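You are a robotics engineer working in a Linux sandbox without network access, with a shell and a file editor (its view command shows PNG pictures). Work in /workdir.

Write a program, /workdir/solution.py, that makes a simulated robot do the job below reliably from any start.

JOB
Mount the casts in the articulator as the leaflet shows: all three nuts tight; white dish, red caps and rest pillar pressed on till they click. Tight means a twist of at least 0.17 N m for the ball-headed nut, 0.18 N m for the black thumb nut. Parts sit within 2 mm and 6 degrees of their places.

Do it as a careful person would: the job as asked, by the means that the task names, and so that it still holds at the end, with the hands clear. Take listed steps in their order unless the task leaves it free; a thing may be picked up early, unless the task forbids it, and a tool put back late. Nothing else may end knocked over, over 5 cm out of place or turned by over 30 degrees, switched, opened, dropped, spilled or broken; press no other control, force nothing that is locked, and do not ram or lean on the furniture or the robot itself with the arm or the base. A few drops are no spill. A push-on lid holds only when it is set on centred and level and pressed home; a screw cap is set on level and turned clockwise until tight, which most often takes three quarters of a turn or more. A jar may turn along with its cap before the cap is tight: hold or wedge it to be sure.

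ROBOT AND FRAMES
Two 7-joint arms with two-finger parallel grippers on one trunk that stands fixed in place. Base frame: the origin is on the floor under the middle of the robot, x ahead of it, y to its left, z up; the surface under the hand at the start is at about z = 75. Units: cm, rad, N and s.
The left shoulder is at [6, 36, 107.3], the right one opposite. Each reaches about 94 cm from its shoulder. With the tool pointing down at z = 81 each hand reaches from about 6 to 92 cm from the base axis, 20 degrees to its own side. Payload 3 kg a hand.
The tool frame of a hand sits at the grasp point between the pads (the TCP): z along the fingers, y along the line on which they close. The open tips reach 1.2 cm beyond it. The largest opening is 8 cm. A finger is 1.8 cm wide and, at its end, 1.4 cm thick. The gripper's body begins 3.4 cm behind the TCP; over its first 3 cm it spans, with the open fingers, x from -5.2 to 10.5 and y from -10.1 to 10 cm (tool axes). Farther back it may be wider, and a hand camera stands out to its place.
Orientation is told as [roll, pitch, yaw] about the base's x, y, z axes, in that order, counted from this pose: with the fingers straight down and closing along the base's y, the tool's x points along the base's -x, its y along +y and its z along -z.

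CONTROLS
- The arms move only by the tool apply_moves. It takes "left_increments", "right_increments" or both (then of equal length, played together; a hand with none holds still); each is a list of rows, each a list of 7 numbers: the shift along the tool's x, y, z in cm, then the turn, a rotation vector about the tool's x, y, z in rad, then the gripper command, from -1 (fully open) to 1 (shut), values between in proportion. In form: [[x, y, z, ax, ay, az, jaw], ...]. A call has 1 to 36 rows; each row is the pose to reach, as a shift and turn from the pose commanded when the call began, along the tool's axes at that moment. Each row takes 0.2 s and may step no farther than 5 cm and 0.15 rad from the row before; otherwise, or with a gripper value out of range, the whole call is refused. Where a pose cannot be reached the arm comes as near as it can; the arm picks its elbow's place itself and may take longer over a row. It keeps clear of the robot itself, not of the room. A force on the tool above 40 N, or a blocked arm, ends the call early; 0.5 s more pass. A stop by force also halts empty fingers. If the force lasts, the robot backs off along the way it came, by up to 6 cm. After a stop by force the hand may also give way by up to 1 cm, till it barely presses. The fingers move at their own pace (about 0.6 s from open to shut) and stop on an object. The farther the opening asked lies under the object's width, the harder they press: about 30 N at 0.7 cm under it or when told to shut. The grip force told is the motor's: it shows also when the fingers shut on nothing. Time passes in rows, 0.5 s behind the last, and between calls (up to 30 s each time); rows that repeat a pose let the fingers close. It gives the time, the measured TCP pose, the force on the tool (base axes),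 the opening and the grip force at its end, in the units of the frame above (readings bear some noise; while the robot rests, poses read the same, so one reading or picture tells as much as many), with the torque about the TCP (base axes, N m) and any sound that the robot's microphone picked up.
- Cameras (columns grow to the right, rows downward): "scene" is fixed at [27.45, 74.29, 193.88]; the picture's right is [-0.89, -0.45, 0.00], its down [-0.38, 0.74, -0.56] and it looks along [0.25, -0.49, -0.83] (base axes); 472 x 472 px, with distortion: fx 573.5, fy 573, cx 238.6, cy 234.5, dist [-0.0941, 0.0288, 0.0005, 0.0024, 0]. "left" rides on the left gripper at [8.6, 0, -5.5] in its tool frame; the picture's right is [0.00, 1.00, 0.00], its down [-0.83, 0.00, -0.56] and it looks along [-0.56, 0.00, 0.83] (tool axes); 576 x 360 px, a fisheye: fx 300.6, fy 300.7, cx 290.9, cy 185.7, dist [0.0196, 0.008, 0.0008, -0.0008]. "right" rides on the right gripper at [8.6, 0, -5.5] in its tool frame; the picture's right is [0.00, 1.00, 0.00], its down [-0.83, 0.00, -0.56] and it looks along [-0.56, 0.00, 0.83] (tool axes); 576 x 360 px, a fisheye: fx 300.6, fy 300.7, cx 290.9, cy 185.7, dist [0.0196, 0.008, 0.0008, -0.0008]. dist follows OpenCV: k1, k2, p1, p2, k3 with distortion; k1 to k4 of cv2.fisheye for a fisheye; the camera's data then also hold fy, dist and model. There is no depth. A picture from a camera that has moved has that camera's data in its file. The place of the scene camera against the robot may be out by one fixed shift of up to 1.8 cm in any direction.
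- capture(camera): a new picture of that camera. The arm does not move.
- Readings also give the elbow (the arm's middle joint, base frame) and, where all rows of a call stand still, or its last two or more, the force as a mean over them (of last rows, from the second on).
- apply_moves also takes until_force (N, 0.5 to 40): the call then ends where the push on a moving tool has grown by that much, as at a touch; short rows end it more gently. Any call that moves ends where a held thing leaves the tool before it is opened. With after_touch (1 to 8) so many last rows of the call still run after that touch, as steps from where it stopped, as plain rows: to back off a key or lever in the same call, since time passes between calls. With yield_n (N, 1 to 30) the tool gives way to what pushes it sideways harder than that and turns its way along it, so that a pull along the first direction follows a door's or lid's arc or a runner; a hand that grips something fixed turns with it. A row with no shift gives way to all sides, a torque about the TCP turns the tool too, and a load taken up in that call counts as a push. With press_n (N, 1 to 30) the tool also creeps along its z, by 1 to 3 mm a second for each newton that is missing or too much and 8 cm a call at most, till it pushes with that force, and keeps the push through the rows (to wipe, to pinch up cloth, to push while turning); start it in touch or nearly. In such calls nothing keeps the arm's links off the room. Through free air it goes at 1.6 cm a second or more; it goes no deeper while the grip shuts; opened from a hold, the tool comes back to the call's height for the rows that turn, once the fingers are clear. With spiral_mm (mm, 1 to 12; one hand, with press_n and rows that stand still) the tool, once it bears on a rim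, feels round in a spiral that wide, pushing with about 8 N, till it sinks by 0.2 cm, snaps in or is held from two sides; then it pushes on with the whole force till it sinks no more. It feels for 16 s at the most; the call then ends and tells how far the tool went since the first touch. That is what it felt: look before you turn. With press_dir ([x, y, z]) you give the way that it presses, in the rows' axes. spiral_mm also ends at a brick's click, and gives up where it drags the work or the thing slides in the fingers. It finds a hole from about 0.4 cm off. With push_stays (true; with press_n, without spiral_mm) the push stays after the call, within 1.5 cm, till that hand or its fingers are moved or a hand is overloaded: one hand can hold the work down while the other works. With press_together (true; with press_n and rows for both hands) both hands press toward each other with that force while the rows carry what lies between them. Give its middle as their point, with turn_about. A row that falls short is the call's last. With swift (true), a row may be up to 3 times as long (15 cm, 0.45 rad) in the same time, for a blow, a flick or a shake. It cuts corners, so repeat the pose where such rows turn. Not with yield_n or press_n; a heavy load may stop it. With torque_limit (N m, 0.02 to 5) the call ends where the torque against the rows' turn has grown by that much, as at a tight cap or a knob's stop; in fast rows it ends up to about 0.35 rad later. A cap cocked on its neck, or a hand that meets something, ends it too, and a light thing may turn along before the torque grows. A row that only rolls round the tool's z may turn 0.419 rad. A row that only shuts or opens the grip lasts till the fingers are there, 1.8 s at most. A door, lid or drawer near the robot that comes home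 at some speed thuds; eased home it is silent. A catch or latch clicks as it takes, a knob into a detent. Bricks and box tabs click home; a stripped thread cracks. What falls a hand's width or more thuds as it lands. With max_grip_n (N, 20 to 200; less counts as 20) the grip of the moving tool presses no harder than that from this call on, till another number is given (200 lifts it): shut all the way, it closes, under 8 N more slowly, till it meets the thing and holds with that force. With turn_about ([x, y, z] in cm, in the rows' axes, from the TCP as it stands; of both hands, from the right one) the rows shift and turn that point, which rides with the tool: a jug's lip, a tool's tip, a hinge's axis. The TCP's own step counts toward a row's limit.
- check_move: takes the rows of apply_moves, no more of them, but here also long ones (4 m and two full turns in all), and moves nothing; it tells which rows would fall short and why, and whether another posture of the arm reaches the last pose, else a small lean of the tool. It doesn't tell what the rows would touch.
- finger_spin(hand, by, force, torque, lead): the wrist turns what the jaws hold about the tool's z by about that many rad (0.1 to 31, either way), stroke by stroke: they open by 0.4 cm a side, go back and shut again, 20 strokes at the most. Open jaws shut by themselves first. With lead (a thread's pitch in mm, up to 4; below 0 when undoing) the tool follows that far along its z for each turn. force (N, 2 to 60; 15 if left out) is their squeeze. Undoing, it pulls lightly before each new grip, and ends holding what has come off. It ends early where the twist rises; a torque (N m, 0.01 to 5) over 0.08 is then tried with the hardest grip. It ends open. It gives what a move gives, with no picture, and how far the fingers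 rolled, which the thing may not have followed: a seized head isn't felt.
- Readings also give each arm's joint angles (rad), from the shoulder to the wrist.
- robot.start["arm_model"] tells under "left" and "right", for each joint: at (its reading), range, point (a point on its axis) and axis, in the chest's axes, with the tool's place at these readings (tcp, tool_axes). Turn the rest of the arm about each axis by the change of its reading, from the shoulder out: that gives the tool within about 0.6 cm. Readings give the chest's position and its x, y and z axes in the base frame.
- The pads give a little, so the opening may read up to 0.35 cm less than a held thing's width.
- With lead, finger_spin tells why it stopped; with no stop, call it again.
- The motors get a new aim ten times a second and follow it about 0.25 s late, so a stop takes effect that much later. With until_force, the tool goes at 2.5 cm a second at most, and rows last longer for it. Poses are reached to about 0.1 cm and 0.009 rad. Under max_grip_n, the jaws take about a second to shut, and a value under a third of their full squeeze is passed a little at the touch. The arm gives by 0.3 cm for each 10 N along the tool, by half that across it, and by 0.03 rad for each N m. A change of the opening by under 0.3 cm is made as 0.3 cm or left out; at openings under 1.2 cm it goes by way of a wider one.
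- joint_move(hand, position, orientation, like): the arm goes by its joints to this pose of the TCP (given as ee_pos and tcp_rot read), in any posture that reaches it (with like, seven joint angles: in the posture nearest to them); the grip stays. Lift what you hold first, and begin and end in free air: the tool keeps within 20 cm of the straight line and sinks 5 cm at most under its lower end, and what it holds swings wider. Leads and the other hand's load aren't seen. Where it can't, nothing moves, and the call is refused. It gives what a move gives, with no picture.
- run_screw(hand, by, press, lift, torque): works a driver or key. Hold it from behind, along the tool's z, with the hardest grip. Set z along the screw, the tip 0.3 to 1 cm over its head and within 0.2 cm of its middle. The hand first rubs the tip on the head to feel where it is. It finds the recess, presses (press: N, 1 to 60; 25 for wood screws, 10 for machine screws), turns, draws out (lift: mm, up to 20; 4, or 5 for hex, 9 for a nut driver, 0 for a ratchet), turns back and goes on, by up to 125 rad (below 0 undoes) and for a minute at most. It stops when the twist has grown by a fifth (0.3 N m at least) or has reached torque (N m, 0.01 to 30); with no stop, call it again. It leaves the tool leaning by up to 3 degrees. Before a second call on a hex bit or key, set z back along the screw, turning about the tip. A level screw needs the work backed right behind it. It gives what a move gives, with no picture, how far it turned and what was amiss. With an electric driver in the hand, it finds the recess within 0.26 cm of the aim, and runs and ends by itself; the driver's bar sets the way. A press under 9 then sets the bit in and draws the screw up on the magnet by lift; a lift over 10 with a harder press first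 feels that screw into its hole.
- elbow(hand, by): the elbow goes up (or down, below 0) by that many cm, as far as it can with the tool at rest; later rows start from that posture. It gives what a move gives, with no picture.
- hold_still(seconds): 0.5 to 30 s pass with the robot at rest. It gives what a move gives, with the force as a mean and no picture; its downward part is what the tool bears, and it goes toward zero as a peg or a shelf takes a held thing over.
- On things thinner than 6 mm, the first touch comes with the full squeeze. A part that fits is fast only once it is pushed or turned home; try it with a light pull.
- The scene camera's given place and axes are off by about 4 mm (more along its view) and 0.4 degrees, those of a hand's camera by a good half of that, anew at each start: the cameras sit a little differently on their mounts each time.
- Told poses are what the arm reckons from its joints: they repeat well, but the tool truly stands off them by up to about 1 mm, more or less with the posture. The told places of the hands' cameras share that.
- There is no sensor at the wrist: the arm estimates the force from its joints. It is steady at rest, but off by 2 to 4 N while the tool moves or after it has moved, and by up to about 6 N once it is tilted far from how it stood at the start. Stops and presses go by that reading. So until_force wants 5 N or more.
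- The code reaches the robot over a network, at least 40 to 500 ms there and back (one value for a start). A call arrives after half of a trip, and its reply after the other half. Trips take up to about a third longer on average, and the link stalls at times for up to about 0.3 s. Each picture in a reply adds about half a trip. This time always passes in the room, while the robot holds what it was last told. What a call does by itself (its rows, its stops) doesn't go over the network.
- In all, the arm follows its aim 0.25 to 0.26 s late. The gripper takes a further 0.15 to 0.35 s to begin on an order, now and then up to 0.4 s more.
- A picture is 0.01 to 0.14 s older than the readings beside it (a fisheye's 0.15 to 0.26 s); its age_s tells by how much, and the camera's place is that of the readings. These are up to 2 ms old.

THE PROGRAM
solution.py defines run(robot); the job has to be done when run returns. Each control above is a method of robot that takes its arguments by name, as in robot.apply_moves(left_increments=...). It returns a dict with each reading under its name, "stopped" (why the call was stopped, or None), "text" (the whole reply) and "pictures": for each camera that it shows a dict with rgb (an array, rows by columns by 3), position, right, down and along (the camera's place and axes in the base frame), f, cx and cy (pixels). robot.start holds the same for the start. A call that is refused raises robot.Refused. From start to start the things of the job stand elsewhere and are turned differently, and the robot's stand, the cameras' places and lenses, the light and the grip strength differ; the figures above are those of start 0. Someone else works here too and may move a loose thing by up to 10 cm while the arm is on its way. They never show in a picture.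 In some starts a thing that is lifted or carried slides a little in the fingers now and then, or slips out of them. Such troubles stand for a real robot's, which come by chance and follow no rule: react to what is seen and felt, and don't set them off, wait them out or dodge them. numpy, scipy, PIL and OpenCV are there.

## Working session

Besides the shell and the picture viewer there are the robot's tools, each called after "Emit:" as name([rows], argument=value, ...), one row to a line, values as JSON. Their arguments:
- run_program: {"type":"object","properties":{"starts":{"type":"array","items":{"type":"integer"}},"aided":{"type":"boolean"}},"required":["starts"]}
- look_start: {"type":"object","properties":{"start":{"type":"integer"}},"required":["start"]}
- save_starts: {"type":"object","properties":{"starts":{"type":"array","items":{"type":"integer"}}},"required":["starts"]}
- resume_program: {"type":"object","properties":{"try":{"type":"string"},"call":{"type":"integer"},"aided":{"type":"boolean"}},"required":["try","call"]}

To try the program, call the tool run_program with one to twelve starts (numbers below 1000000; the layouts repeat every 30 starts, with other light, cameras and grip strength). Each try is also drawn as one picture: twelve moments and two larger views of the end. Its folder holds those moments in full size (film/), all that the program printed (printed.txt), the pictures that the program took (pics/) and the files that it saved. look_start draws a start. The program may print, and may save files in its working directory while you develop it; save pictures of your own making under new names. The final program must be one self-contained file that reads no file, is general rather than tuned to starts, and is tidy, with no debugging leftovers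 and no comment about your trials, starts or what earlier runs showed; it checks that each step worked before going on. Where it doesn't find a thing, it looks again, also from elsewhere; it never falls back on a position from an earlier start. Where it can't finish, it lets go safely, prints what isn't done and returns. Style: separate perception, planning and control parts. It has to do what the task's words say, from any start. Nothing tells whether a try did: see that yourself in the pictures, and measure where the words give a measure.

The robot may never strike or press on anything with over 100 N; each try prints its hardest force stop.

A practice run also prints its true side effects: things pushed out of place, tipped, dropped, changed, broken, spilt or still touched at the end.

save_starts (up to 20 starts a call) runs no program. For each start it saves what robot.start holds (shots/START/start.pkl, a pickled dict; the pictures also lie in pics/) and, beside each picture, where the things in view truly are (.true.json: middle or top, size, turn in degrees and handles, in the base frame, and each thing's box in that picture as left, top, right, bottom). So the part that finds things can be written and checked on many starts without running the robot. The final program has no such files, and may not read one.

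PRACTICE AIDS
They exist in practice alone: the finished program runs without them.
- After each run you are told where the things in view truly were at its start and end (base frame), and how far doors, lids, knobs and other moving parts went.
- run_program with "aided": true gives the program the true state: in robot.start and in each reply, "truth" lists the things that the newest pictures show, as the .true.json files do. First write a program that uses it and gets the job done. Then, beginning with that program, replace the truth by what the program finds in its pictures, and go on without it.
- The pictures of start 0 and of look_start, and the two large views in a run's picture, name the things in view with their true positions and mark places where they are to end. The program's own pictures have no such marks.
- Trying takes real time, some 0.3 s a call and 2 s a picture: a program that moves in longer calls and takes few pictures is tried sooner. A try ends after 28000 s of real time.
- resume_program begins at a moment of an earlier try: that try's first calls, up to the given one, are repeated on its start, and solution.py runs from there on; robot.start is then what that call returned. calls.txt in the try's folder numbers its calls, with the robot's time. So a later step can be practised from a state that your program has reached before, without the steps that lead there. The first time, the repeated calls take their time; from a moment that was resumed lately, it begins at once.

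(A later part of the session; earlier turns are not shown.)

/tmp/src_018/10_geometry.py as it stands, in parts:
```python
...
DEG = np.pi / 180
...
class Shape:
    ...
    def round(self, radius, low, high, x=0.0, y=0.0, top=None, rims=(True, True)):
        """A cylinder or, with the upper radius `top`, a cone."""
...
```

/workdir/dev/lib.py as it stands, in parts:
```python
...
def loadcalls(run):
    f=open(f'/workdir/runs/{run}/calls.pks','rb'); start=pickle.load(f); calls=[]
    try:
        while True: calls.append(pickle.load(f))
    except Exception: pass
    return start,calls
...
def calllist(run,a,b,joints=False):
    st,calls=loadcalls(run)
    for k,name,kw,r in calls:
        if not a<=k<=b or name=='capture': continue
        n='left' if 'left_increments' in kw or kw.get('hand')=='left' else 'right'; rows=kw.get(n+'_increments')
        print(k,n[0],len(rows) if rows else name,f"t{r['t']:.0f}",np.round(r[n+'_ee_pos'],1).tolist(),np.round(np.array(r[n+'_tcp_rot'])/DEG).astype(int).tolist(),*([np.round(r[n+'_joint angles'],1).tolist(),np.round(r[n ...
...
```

```bash
cd /workdir/dev; export OMP_NUM_THREADS=1 OPENBLAS_NUM_THREADS=1; python3 -c "
from lib import *
calllist('023_start103',545,600)
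"; cd ..; grep -n "" runs/023_start103/printed.txt | tail -60 | cut -c1-220
```

```text
545 r 11 t1515 [59.0, 5.0, 90.1] [0, 0, 180] [-0.8, 0.3, -1.7] 6.42 
546 r 3 t1517 [59.0, 5.0, 86.6] [0, 0, 180] [-0.4, -0.7, -1.0] 6.42 
547 r 3 t1519 [59.0, 5.0, 86.6] [0, 0, 180] [-0.6, -0.5, -0.7] 5.09 
548 r 4 t1520 [59.0, 5.0, 86.6] [0, 0, -172] [-0.6, 0.0, -2.5] 5.09 
549 r 3 t1522 [59.0, 5.0, 86.6] [0, 0, -172] [-0.6, 0.0, -2.4] 6.08 
550 r 3 t1524 [59.0, 5.0, 90.1] [0, 0, -172] [0.4, 1.9, -2.1] 6.08 
551 r 8 t1526 [58.9, 5.0, 92.6] [0, 0, 149] [-0.8, 0.6, -2.2] 4.18 
552 r 3 t1528 [59.0, 5.0, 89.0] [0, 0, 149] [-0.7, -0.5, -0.2] 4.18 
553 r 2 t1529 [59.0, 4.9, 89.1] [0, 0, 149] [-2.7, 0.5, -0.4] 4.18 
554 r finger_spin t1545 [58.9, 5.0, 89.1] [0, 0, 149] [-1.4, 0.6, -1.4] 4.56 t the wrist rose to the torque asked for
555 r 3 t1547 [58.9, 5.0, 89.1] [0, 0, 149] [-1.6, 0.7, -1.5] 4.18 
556 r 4 t1548 [59.0, 5.1, 94.1] [0, 0, 149] [-0.2, 0.2, -2.3] 4.18 
558 r 17 t1554 [75.5, -21.2, 82.6] [0, 0, 75] [0.4, 0.8, -1.5] 7.98 
560 r 13 t1558 [76.1, -21.9, 82.5] [0, 0, 0] [-0.2, 0.3, -1.6] 7.98 
562 r 18 t1564 [75.4, -22.0, 79.8] [0, 0, 112] [0.4, 0.6, -0.8] 4.07 
564 r 2 t1566 [75.3, -22.1, 79.4] [0, 0, 112] [-0.5, 0.2, -0.4] 4.07 
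565 r 2 t1567 [75.3, -22.0, 79.2] [0, 0, 112] [-1.2, 1.2, -0.6] 4.07 
566 r 4 t1568 [75.3, -22.0, 77.2] [0, 0, 112] [-0.2, -0.4, -0.5] 4.07 
567 r 3 t1570 [75.3, -22.0, 77.2] [0, 0, 112] [-0.1, -0.4, -0.4] 2.2 
568 r 2 t1571 [75.3, -22.0, 78.7] [0, 0, 112] [-0.7, -0.2, -2.8] 2.2 
569 r 20 t1576 [64.6, 9.7, 93.0] [-1, 0, -1] [-0.6, -1.0, -1.8] 2.2 
571 r 3 t1578 [64.6, 9.7, 90.0] [0, -1, -1] [0.2, -0.2, -1.7] 2.2 
573 r 2 t1580 [64.6, 9.7, 89.8] [0, -1, -1] [0.0, -0.4, -0.5] 2.2 
574 r 2 t1581 [64.6, 9.7, 89.5] [0, -1, -1] [-1.2, -0.1, -2.2] 2.2 
575 r 7 t1583 [64.6, 9.6, 88.4] [0, -1, -1] [1.4, 0.7, 0.6] 2.2 
576 r 7 t1585 [64.8, 9.7, 88.2] [0, -2, -1] [0.0, -0.9, 19.9] 2.2 
577 r 7 t1588 [64.9, 9.7, 88.1] [0, -2, -1] [1.7, -0.7, 27.0] 2.2 
578 r 3 t1590 [64.8, 9.6, 88.2] [-1, -1, -1] [-0.8, 0.8, -0.8] 3.19 
579 r 4 t1592 [64.4, 9.6, 90.9] [0, -1, -1] [-0.1, -1.1, -2.7] 3.19 
580 r 2 t1593 [64.8, 9.7, 92.7] [-1, -1, -1] [-0.6, -0.3, -1.0] 3.19 
582 r 21 t1599 [61.1, -33.9, 82.5] [0, 0, -15] [-0.3, -0.2, -2.3] 8.02 
584 r 13 t1603 [60.7, -32.9, 82.5] [0, 0, 60] [0.7, 1.2, -2.2] 8.02 
586 r 4 t1606 [60.5, -33.7, 79.8] [0, 0, 74] [-0.8, 0.3, -1.3] 2.96 
588 r 2 t1608 [60.4, -33.8, 79.3] [0, 0, 74] [-0.3, 0.8, -1.3] 2.96 
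589 r 2 t1610 [60.5, -33.8, 79.1] [0, 0, 74] [0.1, 0.1, -0.3] 2.96 
590 r 4 t1611 [60.4, -33.8, 77.3] [0, 0, 74] [-1.4, 0.3, -0.7] 2.96 
591 r 3 t1613 [60.5, -33.8, 77.3] [0, 0, 74] [-1.1, 0.0, -1.1] 2.2 
592 r 2 t1614 [60.4, -33.8, 78.8] [0, 0, 74] [-0.8, 0.1, -1.5] 2.2 
593 r 17 t1618 [64.3, 0.4, 93.4] [0, 0, -1] [-0.3, -1.5, -1.8] 2.2 
595 r 3 t1620 [64.3, 0.4, 90.1] [0, -1, -1] [-0.8, 0.8, -0.2] 2.2 
597 r 2 t1622 [64.4, 0.3, 89.9] [0, -1, -1] [-0.2, 0.1, -1.1] 2.2 
598 r 2 t1623 [64.3, 0.4, 89.5] [0, -1, -1] [-1.6, 1.5, -1.9] 2.2 
599 r 7 t1626 [64.4, 0.3, 88.4] [1, -1, -1] [1.3, 0.1, 1.3] 2.2 
600 r 7 t1628 [64.6, 0.4, 88.2] [1, -1, -1] [0.3, -4.0, 19.4] 2.2 
1:Trying again: the left arm stopped on its way (stopped in row 5 (left hand): the held thing left the tool; the commanded pose is now the measured one).
2:Trying again: the fingers did not close right on the ball-headed nut.
3:Trying again: the right arm stopped on its way (stopped in row 8 (right hand): the held thing left the tool; the commanded pose is now the measured one).
4:The casts are mounted.
```

```bash
cd /workdir/dev; export OMP_NUM_THREADS=1 OPENBLAS_NUM_THREADS=1; sed -n 120,200p lib.py; python3 -c "
from lib import *
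st,calls=loadcalls('023_start103')
for k,name,kw,r in calls:
    if 520<=k<=582:
        for t in r.get('truth') or []:
            if t['name'] in('incisal pin','upper articulator frame'): print(k,name,{a:b for a,b in t.items() if a in('name','centre','yaw','tilt','foot_top_z')})
        if k in (576,577): print(r['text'][:1500])
" | tail -70
```

```text
def pics(run,calibrated=True):
    """{call number: Picture} of a recorded run, with the cameras as last saved"""
    st,calls=loadcalls(run); cams={n:Camera() for n in('left','right')}; out={}; last=st
    S=sorted(glob.glob(f'/workdir/runs/{run}/state*.pkl'))
    if S and calibrated:
        for n,c in zip(cams,pickle.load(open(S[0],'rb'))['cams']): cams[n].mount_error,cams[n].table_tone=c[:2]
    for k,name,kw,r in calls:
        if 'left_ee_pos' in r: last=r
        if name=='capture':
            n=kw['camera']; q=Picture(r['pictures'][n],reply_pose(last,n),last[n+'_gripper_width'],cams[n]); q.hand,q.truth,q.call=n,r.get('truth'),k; out[k]=q
    return out
def state(run,n): return thaw(pickle.load(open(f'/workdir/runs/{run}/state{n}.pkl','rb')))
def crop(pic,centre,half,n=300): return overlay(pic,[],n,half,centre=np.array(centre,float))
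def inspections(run):
    """(kind, pose, [pictures]) for every recheck in a run's log, refitted"""
    import re
    P=pics(run); out=[]; kind=None
    for l in open(f'/workdir/runs/{run}/log.txt'):
        m=re.match(r'\[(\d+) \d+s\] +find (.*?) [\d.]+s ([\d.]+) \[(\S+) (\S+) (\S+) y(\S+) t(\S+)\] mid (\[.*?\])',l)
        if m: kind=KINDS[m[2]]; last=m
        m=re.match(r'\[(\d+) \d+s\] +recheck ([\d.]+) (\[.*?\]) \[(\S+) (\S+) (\S+) y(\S+) t(\S+)\]',l) or re.match(r'\[(\d+) \d+s\] !! SETBACK.*has moved',l)
        if m:
            k=int(m[1]); g=[float(v) for v in (m.groups()[3:] if m.lastindex>1 else last.groups()[3:8])]
            if g[4]<4: out.append((kind,pose_at(g[:3],about_z(g[3]*DEG)),[P[j] for j in sorted(P) if j<=k][-3:]))
    return out
570 capture {'name': 'incisal pin', 'centre': [52.8, 5.1, 84.1], 'yaw': -158.0, 'tilt': 1, 'foot_top_z': [77.8, 90.4]}
571 apply_moves {'name': 'upper articulator frame', 'centre': [58.7, 5.1, 87.3], 'yaw': -90.0, 'tilt': 0, 'foot_top_z': [86.3, 88.3]}
571 apply_moves {'name': 'incisal pin', 'centre': [52.8, 5.1, 84.1], 'yaw': -158.0, 'tilt': 1, 'foot_top_z': [77.8, 90.4]}
572 capture {'name': 'upper articulator frame', 'centre': [58.7, 5.1, 87.3], 'yaw': -90.0, 'tilt': 0, 'foot_top_z': [86.3, 88.3]}
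572 capture {'name': 'incisal pin', 'centre': [52.8, 5.1, 84.1], 'yaw': -158.0, 'tilt': 1, 'foot_top_z': [77.8, 90.4]}
573 apply_moves {'name': 'upper articulator frame', 'centre': [58.7, 5.1, 87.3], 'yaw': -90.0, 'tilt': 0, 'foot_top_z': [86.3, 88.3]}
573 apply_moves {'name': 'incisal pin', 'centre': [52.8, 5.1, 84.1], 'yaw': -158.0, 'tilt': 1, 'foot_top_z': [77.8, 90.4]}
574 apply_moves {'name': 'upper articulator frame', 'centre': [58.7, 5.1, 87.3], 'yaw': -90.0, 'tilt': 0, 'foot_top_z': [86.3, 88.3]}
574 apply_moves {'name': 'incisal pin', 'centre': [52.8, 5.1, 84.1], 'yaw': -158.0, 'tilt': 1, 'foot_top_z': [77.8, 90.4]}
575 apply_moves {'name': 'upper articulator frame', 'centre': [58.8, 5.1, 87.5], 'yaw': -90.0, 'tilt': 5, 'foot_top_z': [85.7, 89.2]}
575 apply_moves {'name': 'incisal pin', 'centre': [52.8, 5.1, 84.1], 'yaw': -158.0, 'tilt': 1, 'foot_top_z': [77.8, 90.4]}
576 apply_moves {'name': 'upper articulator frame', 'centre': [58.9, 5.2, 87.4], 'yaw': -90.0, 'tilt': 6, 'foot_top_z': [85.6, 89.3]}
576 apply_moves {'name': 'incisal pin', 'centre': [52.6, 4.9, 84.2], 'yaw': 170.0, 'tilt': 8, 'foot_top_z': [77.9, 90.6]}
t: 1585.4
left_ee_pos: [47.11, 48.09, 103.85]
left_tcp_rot: [-0.005, 0.251, -0.005]
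left_force: [1.7, 0.9, -0.9]
left_mean force: [1.74, 0.83, -0.77]
left_moment: [-0.07, 0.12, -0.2]
left_gripper_width: 8.02
left_finger_force: 0.0
left_joint angles: [0.895, -0.393, -1.08, 2.304, -0.379, 1.316, 0.037]
left_elbow: [6.39, 47.21, 138.0]
right_ee_pos: [64.76, 9.68, 88.18]
right_tcp_rot: [0.004, -0.03, -0.014]
right_force: [0.0, -0.9, 19.9]
right_mean force: [0.02, -0.34, 16.51]
right_moment: [-0.58, 0.11, 0.19]
right_gripper_width: 2.2
right_finger_force: 28.9
right_joint angles: [0.654, 0.812, 0.012, 1.347, -0.031, 0.958, 0.695]
right_elbow: [28.59, -18.51, 123.12]
right joints allow a turn about the tool's z of: [1.571, -4.712]
chest position: [-0.01, -0.0, 107.31]
chest axes: [[1.0, 0.0, 0.0004], [0.0, 1.0, 0.0001], [-0.0004, -0.0001, 1.0]]
577 apply_moves {'name': 'upper articulator frame', 'centre': [59.0, 5.1, 87.4], 'yaw': -90.0, 'tilt': 6, 'foot_top_z': [85.6, 89.3]}
577 apply_moves {'name': 'incisal pin', 'centre': [50.6, -4.0, 76.0], 'yaw': 7.0, 'tilt': 84, 'foot_top_z': [74.3, 77.6]}
t: 1587.5
left_ee_pos: [47.1, 48.09, 103.86]
left_tcp_rot: [-0.005, 0.25, -0.005]
left_force: [1.8, 0.8, -0.7]
left_mean force: [1.75, 0.84, -0.75]
left_moment: [-0.07, 0.12, -0.2]
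left_gripper_width: 8.02
left_finger_force: 0.1
left_joint angles: [0.895, -0.393, -1.08, 2.304, -0.379, 1.316, 0.037]
left_elbow: [6.39, 47.21, 138.0]
right_ee_pos: [64.89, 9.66, 88.11]
right_tcp_rot: [-0.004, -0.03, -0.018]
right_force: [1.7, -0.7, 27.0]
right_mean force: [1.08, -0.82, 25.8]
right_moment: [-0.92, 0.26, 0.05]
right_gripper_width: 2.2
right_finger_force: 28.6
right_joint angles: [0.656, 0.82, 0.009, 1.335, -0.035, 0.967, 0.7]
right_elbow: [28.68, -18.38, 122.8]
right joints allow a turn about the tool's z of: [1.571, -4.712]
chest position: [-0.02, -0.0, 107.31]
chest axes: [[1.0, 0.0, 0.0005], [0.0, 1.0, 0.0001], [-0.0005, -0.0001, 1.0]]
heard: snap
578 apply_moves {'name': 'upper articulator frame', 'centre': [58.8, 5.1, 87.5], 'yaw': -91.0, 'tilt': 6, 'foot_top_z': [85.7, 89.3]}
578 apply_moves {'name': 'incisal pin', 'centre': [50.6, -4.0, 76.0], 'yaw': 7.0, 'tilt': 84, 'foot_top_z': [74.3, 77.6]}
579 apply_moves {'name': 'upper articulator frame', 'centre': [58.6, 5.1, 87.3], 'yaw': -91.0, 'tilt': 0, 'foot_top_z': [86.2, 88.3]}
579 apply_moves {'name': 'incisal pin', 'centre': [50.6, -4.0, 76.0], 'yaw': 7.0, 'tilt': 84, 'foot_top_z': [74.3, 77.6]}
580 apply_moves {'name': 'upper articulator frame', 'centre': [58.6, 5.1, 87.3], 'yaw': -91.0, 'tilt': 0, 'foot_top_z': [86.2, 88.3]}
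580 apply_moves {'name': 'incisal pin', 'centre': [50.6, -4.0, 76.0], 'yaw': 7.0, 'tilt': 84, 'foot_top_z': [74.3, 77.6]}
581 capture {'name': 'upper articulator frame', 'centre': [58.6, 5.1, 87.3], 'yaw': -91.0, 'tilt': 0, 'foot_top_z': [86.2, 88.3]}
581 capture {'name': 'incisal pin', 'centre': [50.6, -4.0, 76.0], 'yaw': 7.0, 'tilt': 84, 'foot_top_z': [74.3, 77.6]}
582 apply_moves {'name': 'upper articulator frame', 'centre': [58.6, 5.1, 87.3], 'yaw': -91.0, 'tilt': 0, 'foot_top_z': [86.2, 88.3]}
582 apply_moves {'name': 'incisal pin', 'centre': [50.6, -4.0, 76.0], 'yaw': 7.0, 'tilt': 84, 'foot_top_z': [74.3, 77.6]}
```

```bash
cd /workdir/dev; export OMP_NUM_THREADS=1 OPENBLAS_NUM_THREADS=1; cat > t40.py <<'E'
from lib import *
for run in sys.argv[1:]:
    st,calls=loadcalls(run); out=[]
    for k,name,kw,r in calls:
        if 'press_n' in kw and kw['press_n']>=20 and k>200:
            n='left' if 'left_increments' in kw else 'right'
            T={t['name']:t for t in r.get('truth') or []}
            u=T.get('upper articulator frame'); p=T.get('incisal pin')
            if u and u['centre'][2]>85: print(run,k,n,kw['press_n'],r[n+'_ee_pos'],np.round(np.array(r[n+'_tcp_rot'])/DEG).tolist(),'upper',u['tilt'],u['foot_top_z'],'pin',p and (p['tilt'],p['foot_top_z']),'snap' in r['text'])
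E
python3 t40.py 023_start103 023_start93 023_start96 023_start110 022_start97 022_start98 022_start111; cd ..; ls runs/023_start103 runs/023_start103/film
```

```text
023_start103 576 right 20 [64.76, 9.68, 88.18] [0.0, -2.0, -1.0] upper 6 [85.6, 89.3] pin (8, [77.9, 90.6]) False
023_start103 577 right 27 [64.89, 9.66, 88.11] [-0.0, -2.0, -1.0] upper 6 [85.6, 89.3] pin (84, [74.3, 77.6]) True
023_start103 600 right 20 [64.56, 0.35, 88.19] [1.0, -1.0, -1.0] upper 6 [85.6, 89.4] pin (84, [74.3, 77.6]) True
023_start103 642 right 20 [65.07, 5.06, 90.51] [-0.0, -1.0, -1.0] upper 7 [85.6, 89.5] pin (84, [74.3, 77.6]) False
023_start103 643 right 27 [65.23, 5.07, 89.88] [0.0, -1.0, -1.0] upper 8 [85.6, 89.5] pin (84, [74.3, 77.6]) True
023_start93 476 right 20 [66.74, 7.63, 88.43] [1.0, -3.0, 12.0] upper 6 [85.6, 89.4] pin (6, [77.8, 90.5]) True
023_start93 499 right 20 [68.2, -1.6, 88.48] [1.0, -23.0, 11.0] upper 6 [85.6, 89.4] pin (6, [77.9, 90.6]) True
023_start93 522 right 20 [67.74, 3.05, 90.04] [-1.0, -1.0, 11.0] upper 7 [85.6, 89.4] pin (7, [78.1, 90.9]) False
023_start93 523 right 27 [67.9, 3.09, 89.91] [-0.0, -1.0, 11.0] upper 7 [85.6, 89.4] pin (7, [78.1, 90.9]) True
023_start96 499 right 20 [66.86, 9.66, 88.26] [-0.0, -9.0, -1.0] upper 6 [85.6, 89.4] pin (6, [77.8, 90.6]) True
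023_start96 522 right 20 [66.98, 0.32, 88.14] [1.0, -1.0, -1.0] upper 6 [85.6, 89.4] pin (6, [77.9, 90.6]) True
023_start96 589 left 20 [66.91, 4.91, 89.9] [0.0, -1.0, -1.0] upper 7 [85.6, 89.5] pin (7, [78.1, 90.9]) False
023_start96 590 left 27 [67.02, 4.9, 89.85] [0.0, -1.0, -1.0] upper 7 [85.6, 89.4] pin (7, [78.1, 90.9]) False
023_start96 591 left 30 [67.14, 4.9, 89.77] [0.0, -1.0, -1.0] upper 7 [85.6, 89.4] pin (7, [78.1, 90.9]) True
023_start110 579 right 20 [69.55, 3.87, 88.15] [-0.0, -1.0, -8.0] upper 6 [85.6, 89.3] pin (6, [77.8, 90.6]) True
023_start110 603 left 20 [68.13, -5.35, 88.18] [1.0, -6.0, -7.0] upper 6 [85.6, 89.4] pin (6, [77.9, 90.7]) True
023_start110 661 right 20 [68.83, -0.72, 89.97] [0.0, -1.0, -7.0] upper 7 [85.6, 89.4] pin (7, [78.1, 90.9]) False
023_start110 662 right 27 [68.95, -0.71, 89.93] [0.0, -1.0, -7.0] upper 7 [85.6, 89.4] pin (7, [78.1, 90.8]) False
023_start110 663 right 30 [69.01, -0.67, 89.88] [0.0, -1.0, -7.0] upper 7 [85.6, 89.3] pin (7, [78.0, 90.8]) False
022_start97 496 right 20 [70.87, 6.69, 88.31] [0.0, -9.0, 15.0] upper 6 [85.6, 89.4] pin (6, [77.9, 90.6]) True
022_start97 519 right 20 [70.95, -2.6, 88.15] [0.0, -2.0, 0.0] upper 6 [85.6, 89.4] pin (6, [77.9, 90.6]) True
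022_start97 559 right 20 [70.77, 2.11, 90.03] [-2.0, -9.0, 1.0] upper 8 [85.6, 89.5] pin (8, [78.2, 90.9]) False
022_start97 560 right 27 [70.96, 2.13, 89.96] [-1.0, -10.0, 1.0] upper 7 [85.6, 89.4] pin (7, [78.1, 90.9]) False
022_start97 561 right 30 [71.02, 2.08, 89.87] [-1.0, -10.0, 1.0] upper 7 [85.6, 89.4] pin (7, [78.1, 90.9]) True
022_start98 530 right 20 [68.0, 6.31, 88.08] [-0.0, -2.0, 9.0] upper 6 [85.6, 89.3] pin (6, [77.8, 90.6]) True
022_start98 553 right 20 [69.22, -2.99, 88.53] [1.0, -3.0, 8.0] upper 6 [85.6, 89.4] pin (6, [77.8, 90.6]) True
022_start98 615 right 20 [68.7, 1.63, 89.93] [1.0, -1.0, 8.0] upper 8 [85.6, 89.5] pin (8, [78.2, 90.9]) False
022_start98 616 right 27 [68.81, 1.69, 89.83] [1.0, -1.0, 8.0] upper 8 [85.6, 89.5] pin (8, [78.2, 90.9]) True
022_start111 513 right 20 [62.32, -3.36, 88.19] [0.0, -1.0, -1.0] upper 6 [85.6, 89.4] pin (6, [77.9, 90.6]) True
022_start111 536 right 20 [62.14, -12.72, 88.11] [0.0, -2.0, -1.0] upper 6 [85.6, 89.4] pin (6, [78.0, 90.7]) True
022_start111 575 right 20 [62.22, -7.97, 89.94] [0.0, -1.0, -1.0] upper 8 [85.6, 89.5] pin (8, [78.2, 90.9]) False
022_start111 576 right 27 [62.41, -8.01, 89.86] [1.0, -1.0, -1.0] upper 7 [85.6, 89.5] pin (7, [78.1, 90.9]) True
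runs/023_start103:
calls.pks
calls.txt
film
film.png
log.txt
pics
printed.txt
solution.py
state0.pkl
state1.pkl
state10.pkl
state11.pkl
state12.pkl
state13.pkl
state14.pkl
state15.pkl
state16.pkl
state17.pkl
state2.pkl
state3.pkl
state4.pkl
state5.pkl
state6.pkl
state7.pkl
state8.pkl
state9.pkl

runs/023_start103/film:
00_0s.png
01_67s.png
02_108s.png
03_162s.png
04_232s.png
05_327s.png
06_454s.png
07_719s.png
08_1065s.png
09_1244s.png
10_1493s.png
11_1744s.png
```

```bash
cd /workdir; cat src/70_lookout.py; sed -n '/^class Scene/,/^def /p' src/*.py; cat dev/hooks.py
```

```text
# =============================================================================
# Control: looking
# =============================================================================

class Lookout:
    """Takes the pictures that keep the scene true."""

    SWEEPS = ((0.0, ((39, 34), (55, 34), (70, 34), (70, 11), (55, 11), (39, 11))),
              (0.7, ((44, 36), (60, 36), (74, 30), (62, 16), (58, -2), (42, 8))),
              (-0.7, ((36, 38), (52, 38), (68, 38), (68, 20), (52, 20), (36, 20))))

    def __init__(self, arms):
        self.arms, self.scene = arms, None

    def park(self, but=None):
        for arm in self.arms:
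            if arm is not but and not arm.parked:
                arm.park(self.scene and obstacles_of(self.scene))

    def look_from(self, arm, pose):
        self.park(but=arm)
        arm.aim_jaws(8.0)
        arm.travel(pose, obstacles_of(self.scene))
        return arm.picture()

    def sweep(self, number):
        """Pictures of the whole desk from high above; each number gives other views."""
        yaw, places = self.SWEEPS[number]
        pictures = []
        for arm in self.arms:
            self.park(but=arm if self.scene else None)
            for x, y in places:
                pose = tool_pose([x, arm.side * y, 106], arm.side * yaw, 0.25)
                arm.aim_jaws(8.0)
                arm.travel(pose, obstacles_of(self.scene)) if self.scene else arm.follow([pose], rest=1)
                pictures.append(arm.picture())
        return pictures

    def survey(self):
        """Finds the desk, the lower frame and as many of the parts as show."""
        pictures = []
        for number in range(len(self.SWEEPS)):
            pictures += self.sweep(number)
            for arm in self.arms:
                own = [picture for picture in pictures if picture.camera is arm.camera]
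                learn_table_tone(own)
                calibrate_on_fingers(own[-1])
            self.scene = find_scene(pictures) or self.scene
            if self.scene and min(part.rating for part in self.scene.others()) > TRUSTED:
                break
        if not self.scene or self.scene.frame.rating < TRUSTED:
            raise Failure('the lower frame was not found')

    def finder(self, pictures, part, near=True):
        known = [other for other in self.scene.others(part) if other.rating > TRUSTED]
        return Finder(pictures, self.scene.desk, known, part.middle if near else None)

    def find_near(self, pictures, part):
        """The best candidate for the part about where it was, or None."""
        if not pictures:
            return None
        finder = self.finder(pictures, part)
        found = finder.find(part.kind, part.pose)
        return found if found.rating >= TRUSTED else finder.find(part.kind, part.pose, thorough=True)

    def search(self, part):
        """Looks over the whole desk for a part that is not where it was. A doubtful find is left to the close look."""
        pictures = []
        for number in range(len(self.SWEEPS)):
            pictures += self.sweep(number)
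            found = self.finder(pictures, part, near=False).find(part.kind, thorough=True)
            if part.update(found):
                return
        if found is None or found.rating < 0.3 * TRUSTED:
            raise Failure(f'the {part.kind.name} was not found')
        part.pose = found.pose

    def relocate(self):
        """Looks from high above for an articulator that is not where it was."""
        frame = self.scene.frame
        for number in range(len(self.SWEEPS)):
            pictures = self.sweep(number)
            if self.track([pictures[k] for k in best_views(pictures, LOWER.shape, frame.pose, 4)]):
                frame.rating = 1.0
                return
        raise Failure('the articulator was not found')

    def inspect(self, arm, part, last):
        """Measures a loose part from close by, ending with the tool turned much like `last`. Returns the pictures."""
        farther = 0.0
        for _ in range(4):
            expected = part.middle
            pictures = [self.look_from(arm, pose) for pose in viewpoints(arm, self.scene, part, last, farther)]
            found = self.find_near(pictures, part)
            seen = part.update(found)
            if seen and not farther and np.linalg.norm(part.middle - expected) < 3:
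                return pictures
            if farther and not seen:
                if found is None or found.rating < 0.6 * TRUSTED:
                    break
                part.pose = found.pose
            farther = 0.0 if seen or farther else 13.0
        part.rating = 0.0
        raise Setback(f'the {part.kind.name} is not where it was')

    def recheck(self, arm, part, pictures):
        """A last look before the fingers come down."""
        pictures = pictures + [arm.picture()]
        now = self.finder(pictures[-1:], part).judge(part.kind, part.pose, 0.03)
        if now.rating < 0.6 * TRUSTED or np.linalg.norm(now.middle - part.middle) > 0.5:
            raise Setback(f'the {part.kind.name} has moved')
        finder = self.finder(pictures, part)
        closer = finder.levelled(finder.judge(part.kind, part.pose, 0.05))
        if closer.rating > TRUSTED:
            part.pose = closer.pose

    def track(self, pictures, seat=None):
        """Takes the articulator's pose, and that of one mounted part in it, from the pictures. Returns whether they show it."""
        scene = self.scene
        fit = fit_articulator(scene, pictures, scene.frame.pose)
        if fit.score < FITTING:
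            fit = find_articulator(scene, pictures)
        if fit.score < FITTING:
            return False
        scene.frame.pose = fit.pose
        if seat:
            fit = fit_seat(scene, seat, pictures)
            if fit.score > FITTING:
                seat.pose = squared(inverse(scene.frame.pose) @ fit.pose, seat.pose[2, 3])
        return True

    def calibrate(self, arm):
        """Learns how the arm's camera sits, from three views of the bare lower frame."""
        frame = self.scene.frame
        pictures = [self.look_from(arm, tool_pose(frame.middle + 12 * UP, arm.side * yaw * DEG)) for yaw in (-85, -15, 55)]
        if not self.track(pictures):
            frame.rating = 0.0
            raise Setback('the lower frame is not where it was')
        sights = [(picture, LOWER.shape, False) for picture in pictures] + [(pictures[1], finger_marks(8.0), True)]
        calibrate(arm.camera, sights, FINE, frame.pose)
        self.track(pictures)

    def measure_mounted(self, arm, step, part, place):
        """The fit of a part that should sit at this place of the articulator, in the lower frame's axes.

        A doubtful first look, from where the hand stands, is followed by two from the sides.
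        """
        scene, pictures = self.scene, [arm.picture()]
        for again in (False, True):
            part.pose = scene.frame.pose @ place
            if again:
                pictures = [self.look_from(arm, pose) for pose in viewpoints(arm, scene, part, arm.pose)[::-1]] or pictures
            self.track([picture.masked(*part.blocker) for picture in pictures])
            fit = fit_mounted(scene, step, place, pictures)
            if sits_right(step.kind, fit, place):
                break
        return fit
class Scene:
    """What is known of the desk and of all the parts."""
    desk: Desk
    frame: Part
    loose: list = field(default_factory=list)
    mounted: list = field(default_factory=list)     # parts, with their poses in the lower frame's axes
    holders: list = field(default_factory=list)     # poses of the holders of slender parts
    site: np.ndarray = None                         # where the lower frame is to stand

    def articulator(self):
        return [self.frame] + [Part(part.kind, self.frame.pose @ part.pose, 1.0) for part in self.mounted]

    def others(self, part=None):
        return [other for other in self.articulator() + self.loose if other is not part]

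    def assembly(self):
        """The lower frame with all that is mounted on it, as one shape."""
        shape = Shape().add(LOWER.shape, np.eye(4))
        for part in self.mounted:
            shape.add(part.kind.shape, part.pose)
        return shape

    def mount(self, part, place):
        self.loose.remove(part)
        self.mounted.append(Part(part.kind, place))

    def mounted_part(self, kind):
        return next(part for part in self.mounted if part.kind is kind)

    def seat_of(self, step):
        """The mounted part that guides this step's part; None for the lower frame."""
        seats = [part for part in self.mounted if part.kind is step.seat]
        return min(seats, key=lambda part: abs(part.pose[0, 3] - step.place[0]), default=None)

    def place_of(self, step):
        """Where this step's part belongs, in the lower frame's axes, as its seat truly stands."""
        seat = self.seat_of(step)
        if seat is None:
            return pose_at(step.place)
        meant = min((other.place for other in LEAFLET if other.kind is seat.kind), key=lambda p: abs(p[0] - step.place[0]))
        return pose_at([*apply(seat.pose, np.subtract(step.place, meant))[:2], step.place[2]])


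def find_scene(pictures):

# ---- development hooks: logging and checkpoints
import os, functools
KINDS = {k.name: k for k in [LOWER] + [s.kind for s in LEAFLET]}
TRUE = {'ball-headed nut':NUT,'black thumb nut':THUMB_NUT,'blue mounted cast':BLUE_CAST,'blue mounting plate':BLUE_PLATE,'cross brace':BRACE,'incisal pin':PIN,'lower articulator frame':LOWER,'orange mounting plate':ORANGE_PLATE,'red joint cap':CAP,'red wax bite':WAX,'square post':POST,'upper articulator frame':UPPER,'white incisal dish':DISH,'yellow mounted cast':YELLOW_CAST}
JOB = PRESS = None
def ps(p): return f'[{p[0,3]:.2f} {p[1,3]:.2f} {p[2,3]:.2f} y{yaw_of(p)/DEG:.1f} t{tilt_of(p)/DEG:.1f}]'
def dp(a, b): return f'{np.round(a[:3,3]-b[:3,3],2).tolist()} {np.round(turn_of(a[:3,:3]@b[:3,:3].T)/DEG,1).tolist()}'
def after(owner, name):
    def deco(note):
        old = owner[name] if isinstance(owner, dict) else getattr(owner, name)
        @functools.wraps(old)
        def new(*a, **k):
            t = time.time(); r = old(*a, **k); note(r, time.time() - t, *a, **k); return r
        owner.__setitem__(name, new) if isinstance(owner, dict) else setattr(owner, name, new)
    return deco
def truth_near(kind, point, r=3):
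    for _, _, reply in JOB.arms[0].robot.calls[::-1]:
        if reply.get('truth'):
            return [(t['centre'], t['yaw'], t['tilt']) for t in reply['truth'] if TRUE.get(t['name'], PILLAR) is kind and np.linalg.norm(np.subtract(t['centre'], point)) < r]
    return ''
def held():
    h = JOB.handler
    return ps(inverse(h.scene.frame.pose) @ h.load.pose) if h and h.load else ''
G = globals()
@after(G, 'find_scene')
def _(r, t, pictures): log('scene', f'{t:.0f}s', r and (round(r.desk.front), round(r.desk.right)), r and ' | '.join(f'{p.kind.name[:8]} {p.rating:.2f} {p.middle[0]:.0f},{p.middle[1]:.0f}' + (f' t{tilt_of(p.pose)/DEG:.0f}' if tilt_of(p.pose) > .1 else '') for p in r.others()))
@after(G, 'choose_site')
def _(r, t, arms, scene): log('site', f'{t:.0f}s', ps(scene.frame.pose), '->', ps(r))
@after(G, 'part_in_the_way')
def _(r, t, arms, scene): log('in the way', f'{t:.0f}s', r and r.kind.name)
@after(Finder, 'find')
def _(r, t, self, kind, expected=None, thorough=False):
    if JOB and JOB.scene: log('  find', kind.name, f'{t:.1f}s', r and f'{r.rating:.2f} {ps(r.pose)} mid {r.middle.round(2).tolist()}', r and expected is not None and np.linalg.norm(r.middle - apply(expected, kind.shape.middle)), r and truth_near(kind, r.middle))
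def _plan(r, t, self, *a, **k):
    if r is None: return log('  plan none', f'{t:.1f}s')
    a, b = self.part.pose @ r.grasp, r.target @ r.grasp
    log('  plan', f'{t:.1f}s', r.arm.name, 'direct' if r.settled is None else f'stop {ps(r.target)}->{ps(r.settled)}', 'open', float(r.opening), 'at', r.grasp[:3, 3], 'lean', np.arccos(-a[2, 2]) / DEG, np.arccos(-b[2, 2]) / DEG, 'yaw', yaw_of(a[:3, :3] @ DOWN.T) / DEG, yaw_of(b[:3, :3] @ DOWN.T) / DEG)
after(Planner, 'direct')(_plan); after(Planner, 'stopover')(_plan)
@after(G, 'shove_for')
def _(r, t, *a): log('  shove', f'{t:.1f}s', r and (r.arm.name, ps(r.start), ps(r.end)))
@after(Lookout, 'recheck')
def _(r, t, self, arm, part, pictures): log('  recheck', part.rating, part.middle, ps(part.pose))
@after(Handler, 'pick')
def _(r, t, self, part, move, pictures): log('  picked', move.arm.opening, move.arm._reading('finger_force'), 'hold-plan', dp(self.load.hold, inverse(move.grasp)))
@after(G, 'fit_held')
def _(r, t, kind, hold, picture):
    new = inverse(picture.tool) @ r.pose; m = pose_at(kind.shape.middle); log('  held', f'{r.score:.2f} g{r.growth*100:.1f}', dp(new @ m, hold @ m), truth_near(kind, (r.pose @ m)[:3, 3]), (r.pose @ m)[:3, 3])
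@after(G, 'fit_articulator')
def _(r, t, scene, pictures, guess):
    if guess is scene.frame.pose: log('  frame', f'{r.score:.2f} seen {r.seen:.2f}', dp(r.pose, guess), ps(r.pose))
@after(G, 'fit_seat')
def _(r, t, scene, seat, pictures): log('  seat', f'{r.score:.2f} n{r.count}', ps(inverse(scene.frame.pose) @ r.pose))
@after(G, 'fit_mounted')
def _(r, t, scene, step, place, pictures):
    kind = step.kind; tr = truth_near(kind, apply(scene.frame.pose @ r.pose, kind.shape.middle)); log('  mounted', f'{r.score:.2f} n{r.count} g{r.growth*100:.1f}', ps(r.pose), 'meant', ps(place), [(apply(inverse(scene.frame.pose), c).round(2).tolist(), y, ti) for c, y, ti in tr])
@after(Arm, 'hover')
def _(r, t, self, goal): log('  hover', dp(self.pose, goal), self._reading('force'))
@after(Arm, 'lower')
def _(r, t, self, goal, **k): log('  lower', r, dp(self.pose, goal), held(), self._reading('force'))
@after(Arm, 'press')
def _(r, t, self, force, poses=None, **k): log('  press', force, list(k), r, held(), f'{self.pose[2,3]:.2f}', self._reading('force'), self._reading('moment'), [l for l in self.reply['text'].split('\n') if not l.startswith(('left', 'right', 'chest', 't:', 'truth', 'stopped'))])
@after(Arm, 'call')
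def _(r, t, self, control, **k):
    if control != 'apply_moves': log('  ' + control, r['stopped'], r.get('fingers rolled'), ps(inverse(JOB.scene.frame.pose) @ self.pose @ pose_at([0, 0, 0], DOWN)) if JOB.scene else '', self.opening, self._reading('force'))
    elif r['stopped'] and not {'until_force', 'press_n'} & set(k): log('  STOP', r['stopped'], ps(self.pose))
    if r.get('heard'): log('  HEARD', r['heard'])
    global PRESS
    p = r.get('hardest press of base, trunk or arm so far')
    if p and p != PRESS: PRESS = p; log('  ARMPRESS', p, self.name, ps(self.pose), self._reading('elbow'))
@after(Lookout, 'calibrate')
def _(r, t, self, arm): log('calibrated', arm.name, arm.camera.mount_error[:3, 3], turn_of(arm.camera.mount_error) / DEG)
_free = Job.free_hands
def free_hands(self):
    e = __import__('sys').exc_info()[1]; log('!! SETBACK' if e else 'end', repr(e)); _free(self)
Job.free_hands = free_hands
def freeze(job):
    pp = lambda L: [(p.kind.name, p.pose, p.rating) for p in L]; s = job.scene; d = s.desk
    return dict(start={**job.arms[0].robot.start}, cams=[(a.camera.mount_error, a.camera.table_tone, a.jaw, a.parked) for a in job.arms], desk=(d.front, d.right, d.left, d.mats, d.leaflet, d.rough), frame=s.frame.pose, loose=pp(s.loose), mounted=pp(s.mounted), holders=s.holders, count=Recorder.count)
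def thaw(S):
    pp = lambda L: [Part(KINDS[n], p, r) for n, p, r in L]
    return Scene(Desk(*S['desk']), Part(LOWER, S['frame'], .5), pp(S['loose']), pp(S['mounted']), S['holders'], S['frame'])
OPT = dict(l.split(None, 1) for l in OPTIONS.splitlines() if l.strip())
_carry = Handler.carry
DROPS = eval(OPT.get('drop', '{}'))
def carry(self, tool):
    name, arm = self.load.part.kind.name, self.load.move.arm
    if DROPS.get(name) and DROPS[name].pop(0):
        rng = np.random.default_rng(int(abs(arm.pose[0, 3]) * 1000)); share = rng.uniform(0.2, 0.65)
        mid = shifted(arm.pose, share * (tool - arm.pose)[:3, 3] * [1, 1, 0] + UP); obs = obstacles_of(self.scene, self.load.part)
        while not obs.admit(mid, arm.opening, 1.0, self.load.body): mid = shifted(mid, UP)
        arm.travel(mid, obs, self.load.body)
        if self.load.part.kind.slender: arm.go([mid @ pose_at([0, 0, 0], about_y(-0.3))], rest=1)
        arm.set_jaws(self.load.move.width + 1.5); arm.set_jaws(0); log('  INJECTED drop', name, ps(mid))
    _carry(self, tool)
Handler.carry = carry
def work(self):
    global JOB; JOB = self
    if 'resume' in OPT:
        S = RESUMED; Recorder.count = S['count']; self.scene = self.lookout.scene = thaw(S); self.handler = Handler(self.lookout); self.fastener = Fastener(self.scene)
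        for a, c in zip(self.arms, S['cams']): a.call('hold_still', seconds=.5); a.camera.mount_error, a.camera.table_tone, a.jaw, a.parked = c
    else:
        self.persist(self.start); self.persist(self.set_up)
    exec(OPT.get('exec', ''), globals())
    while len(self.scene.mounted) < int(OPT.get('stop', 17)):
        n = len(self.scene.mounted); pickle.dump(freeze(self), open(f'state{n}.pkl', 'wb')); log(f'== {n}', LEAFLET[n].kind.name, 't', self.arms[0].robot.now)
        if str(n) in OPT.get('skip', '').split(): self.scene.mounted.append(Part(LEAFLET[n].kind, pose_at(LEAFLET[n].place))); continue
        self.persist(self.mount, LEAFLET[n])
    pickle.dump(freeze(self), open(f'state{len(self.scene.mounted)}.pkl', 'wb')); log('== 17 plumb t', self.arms[0].robot.now)
    if len(self.scene.mounted) == 17: self.persist(self.plumb_pin)
    log('== finished', 't', self.arms[0].robot.now)
Job.work = work
_run = run
def run(robot):
    global RESUMED
    RESUMED = pickle.load(open(OPT['resume'], 'rb')) if 'resume' in OPT else None
    DROPS.update(eval(OPT.get('dropmap', '{}')).get(tuple(robot.start['left_ee_pos']), {})); log('drops', DROPS)
    _run(Recorder(robot, RESUMED and RESUMED['start']))
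```

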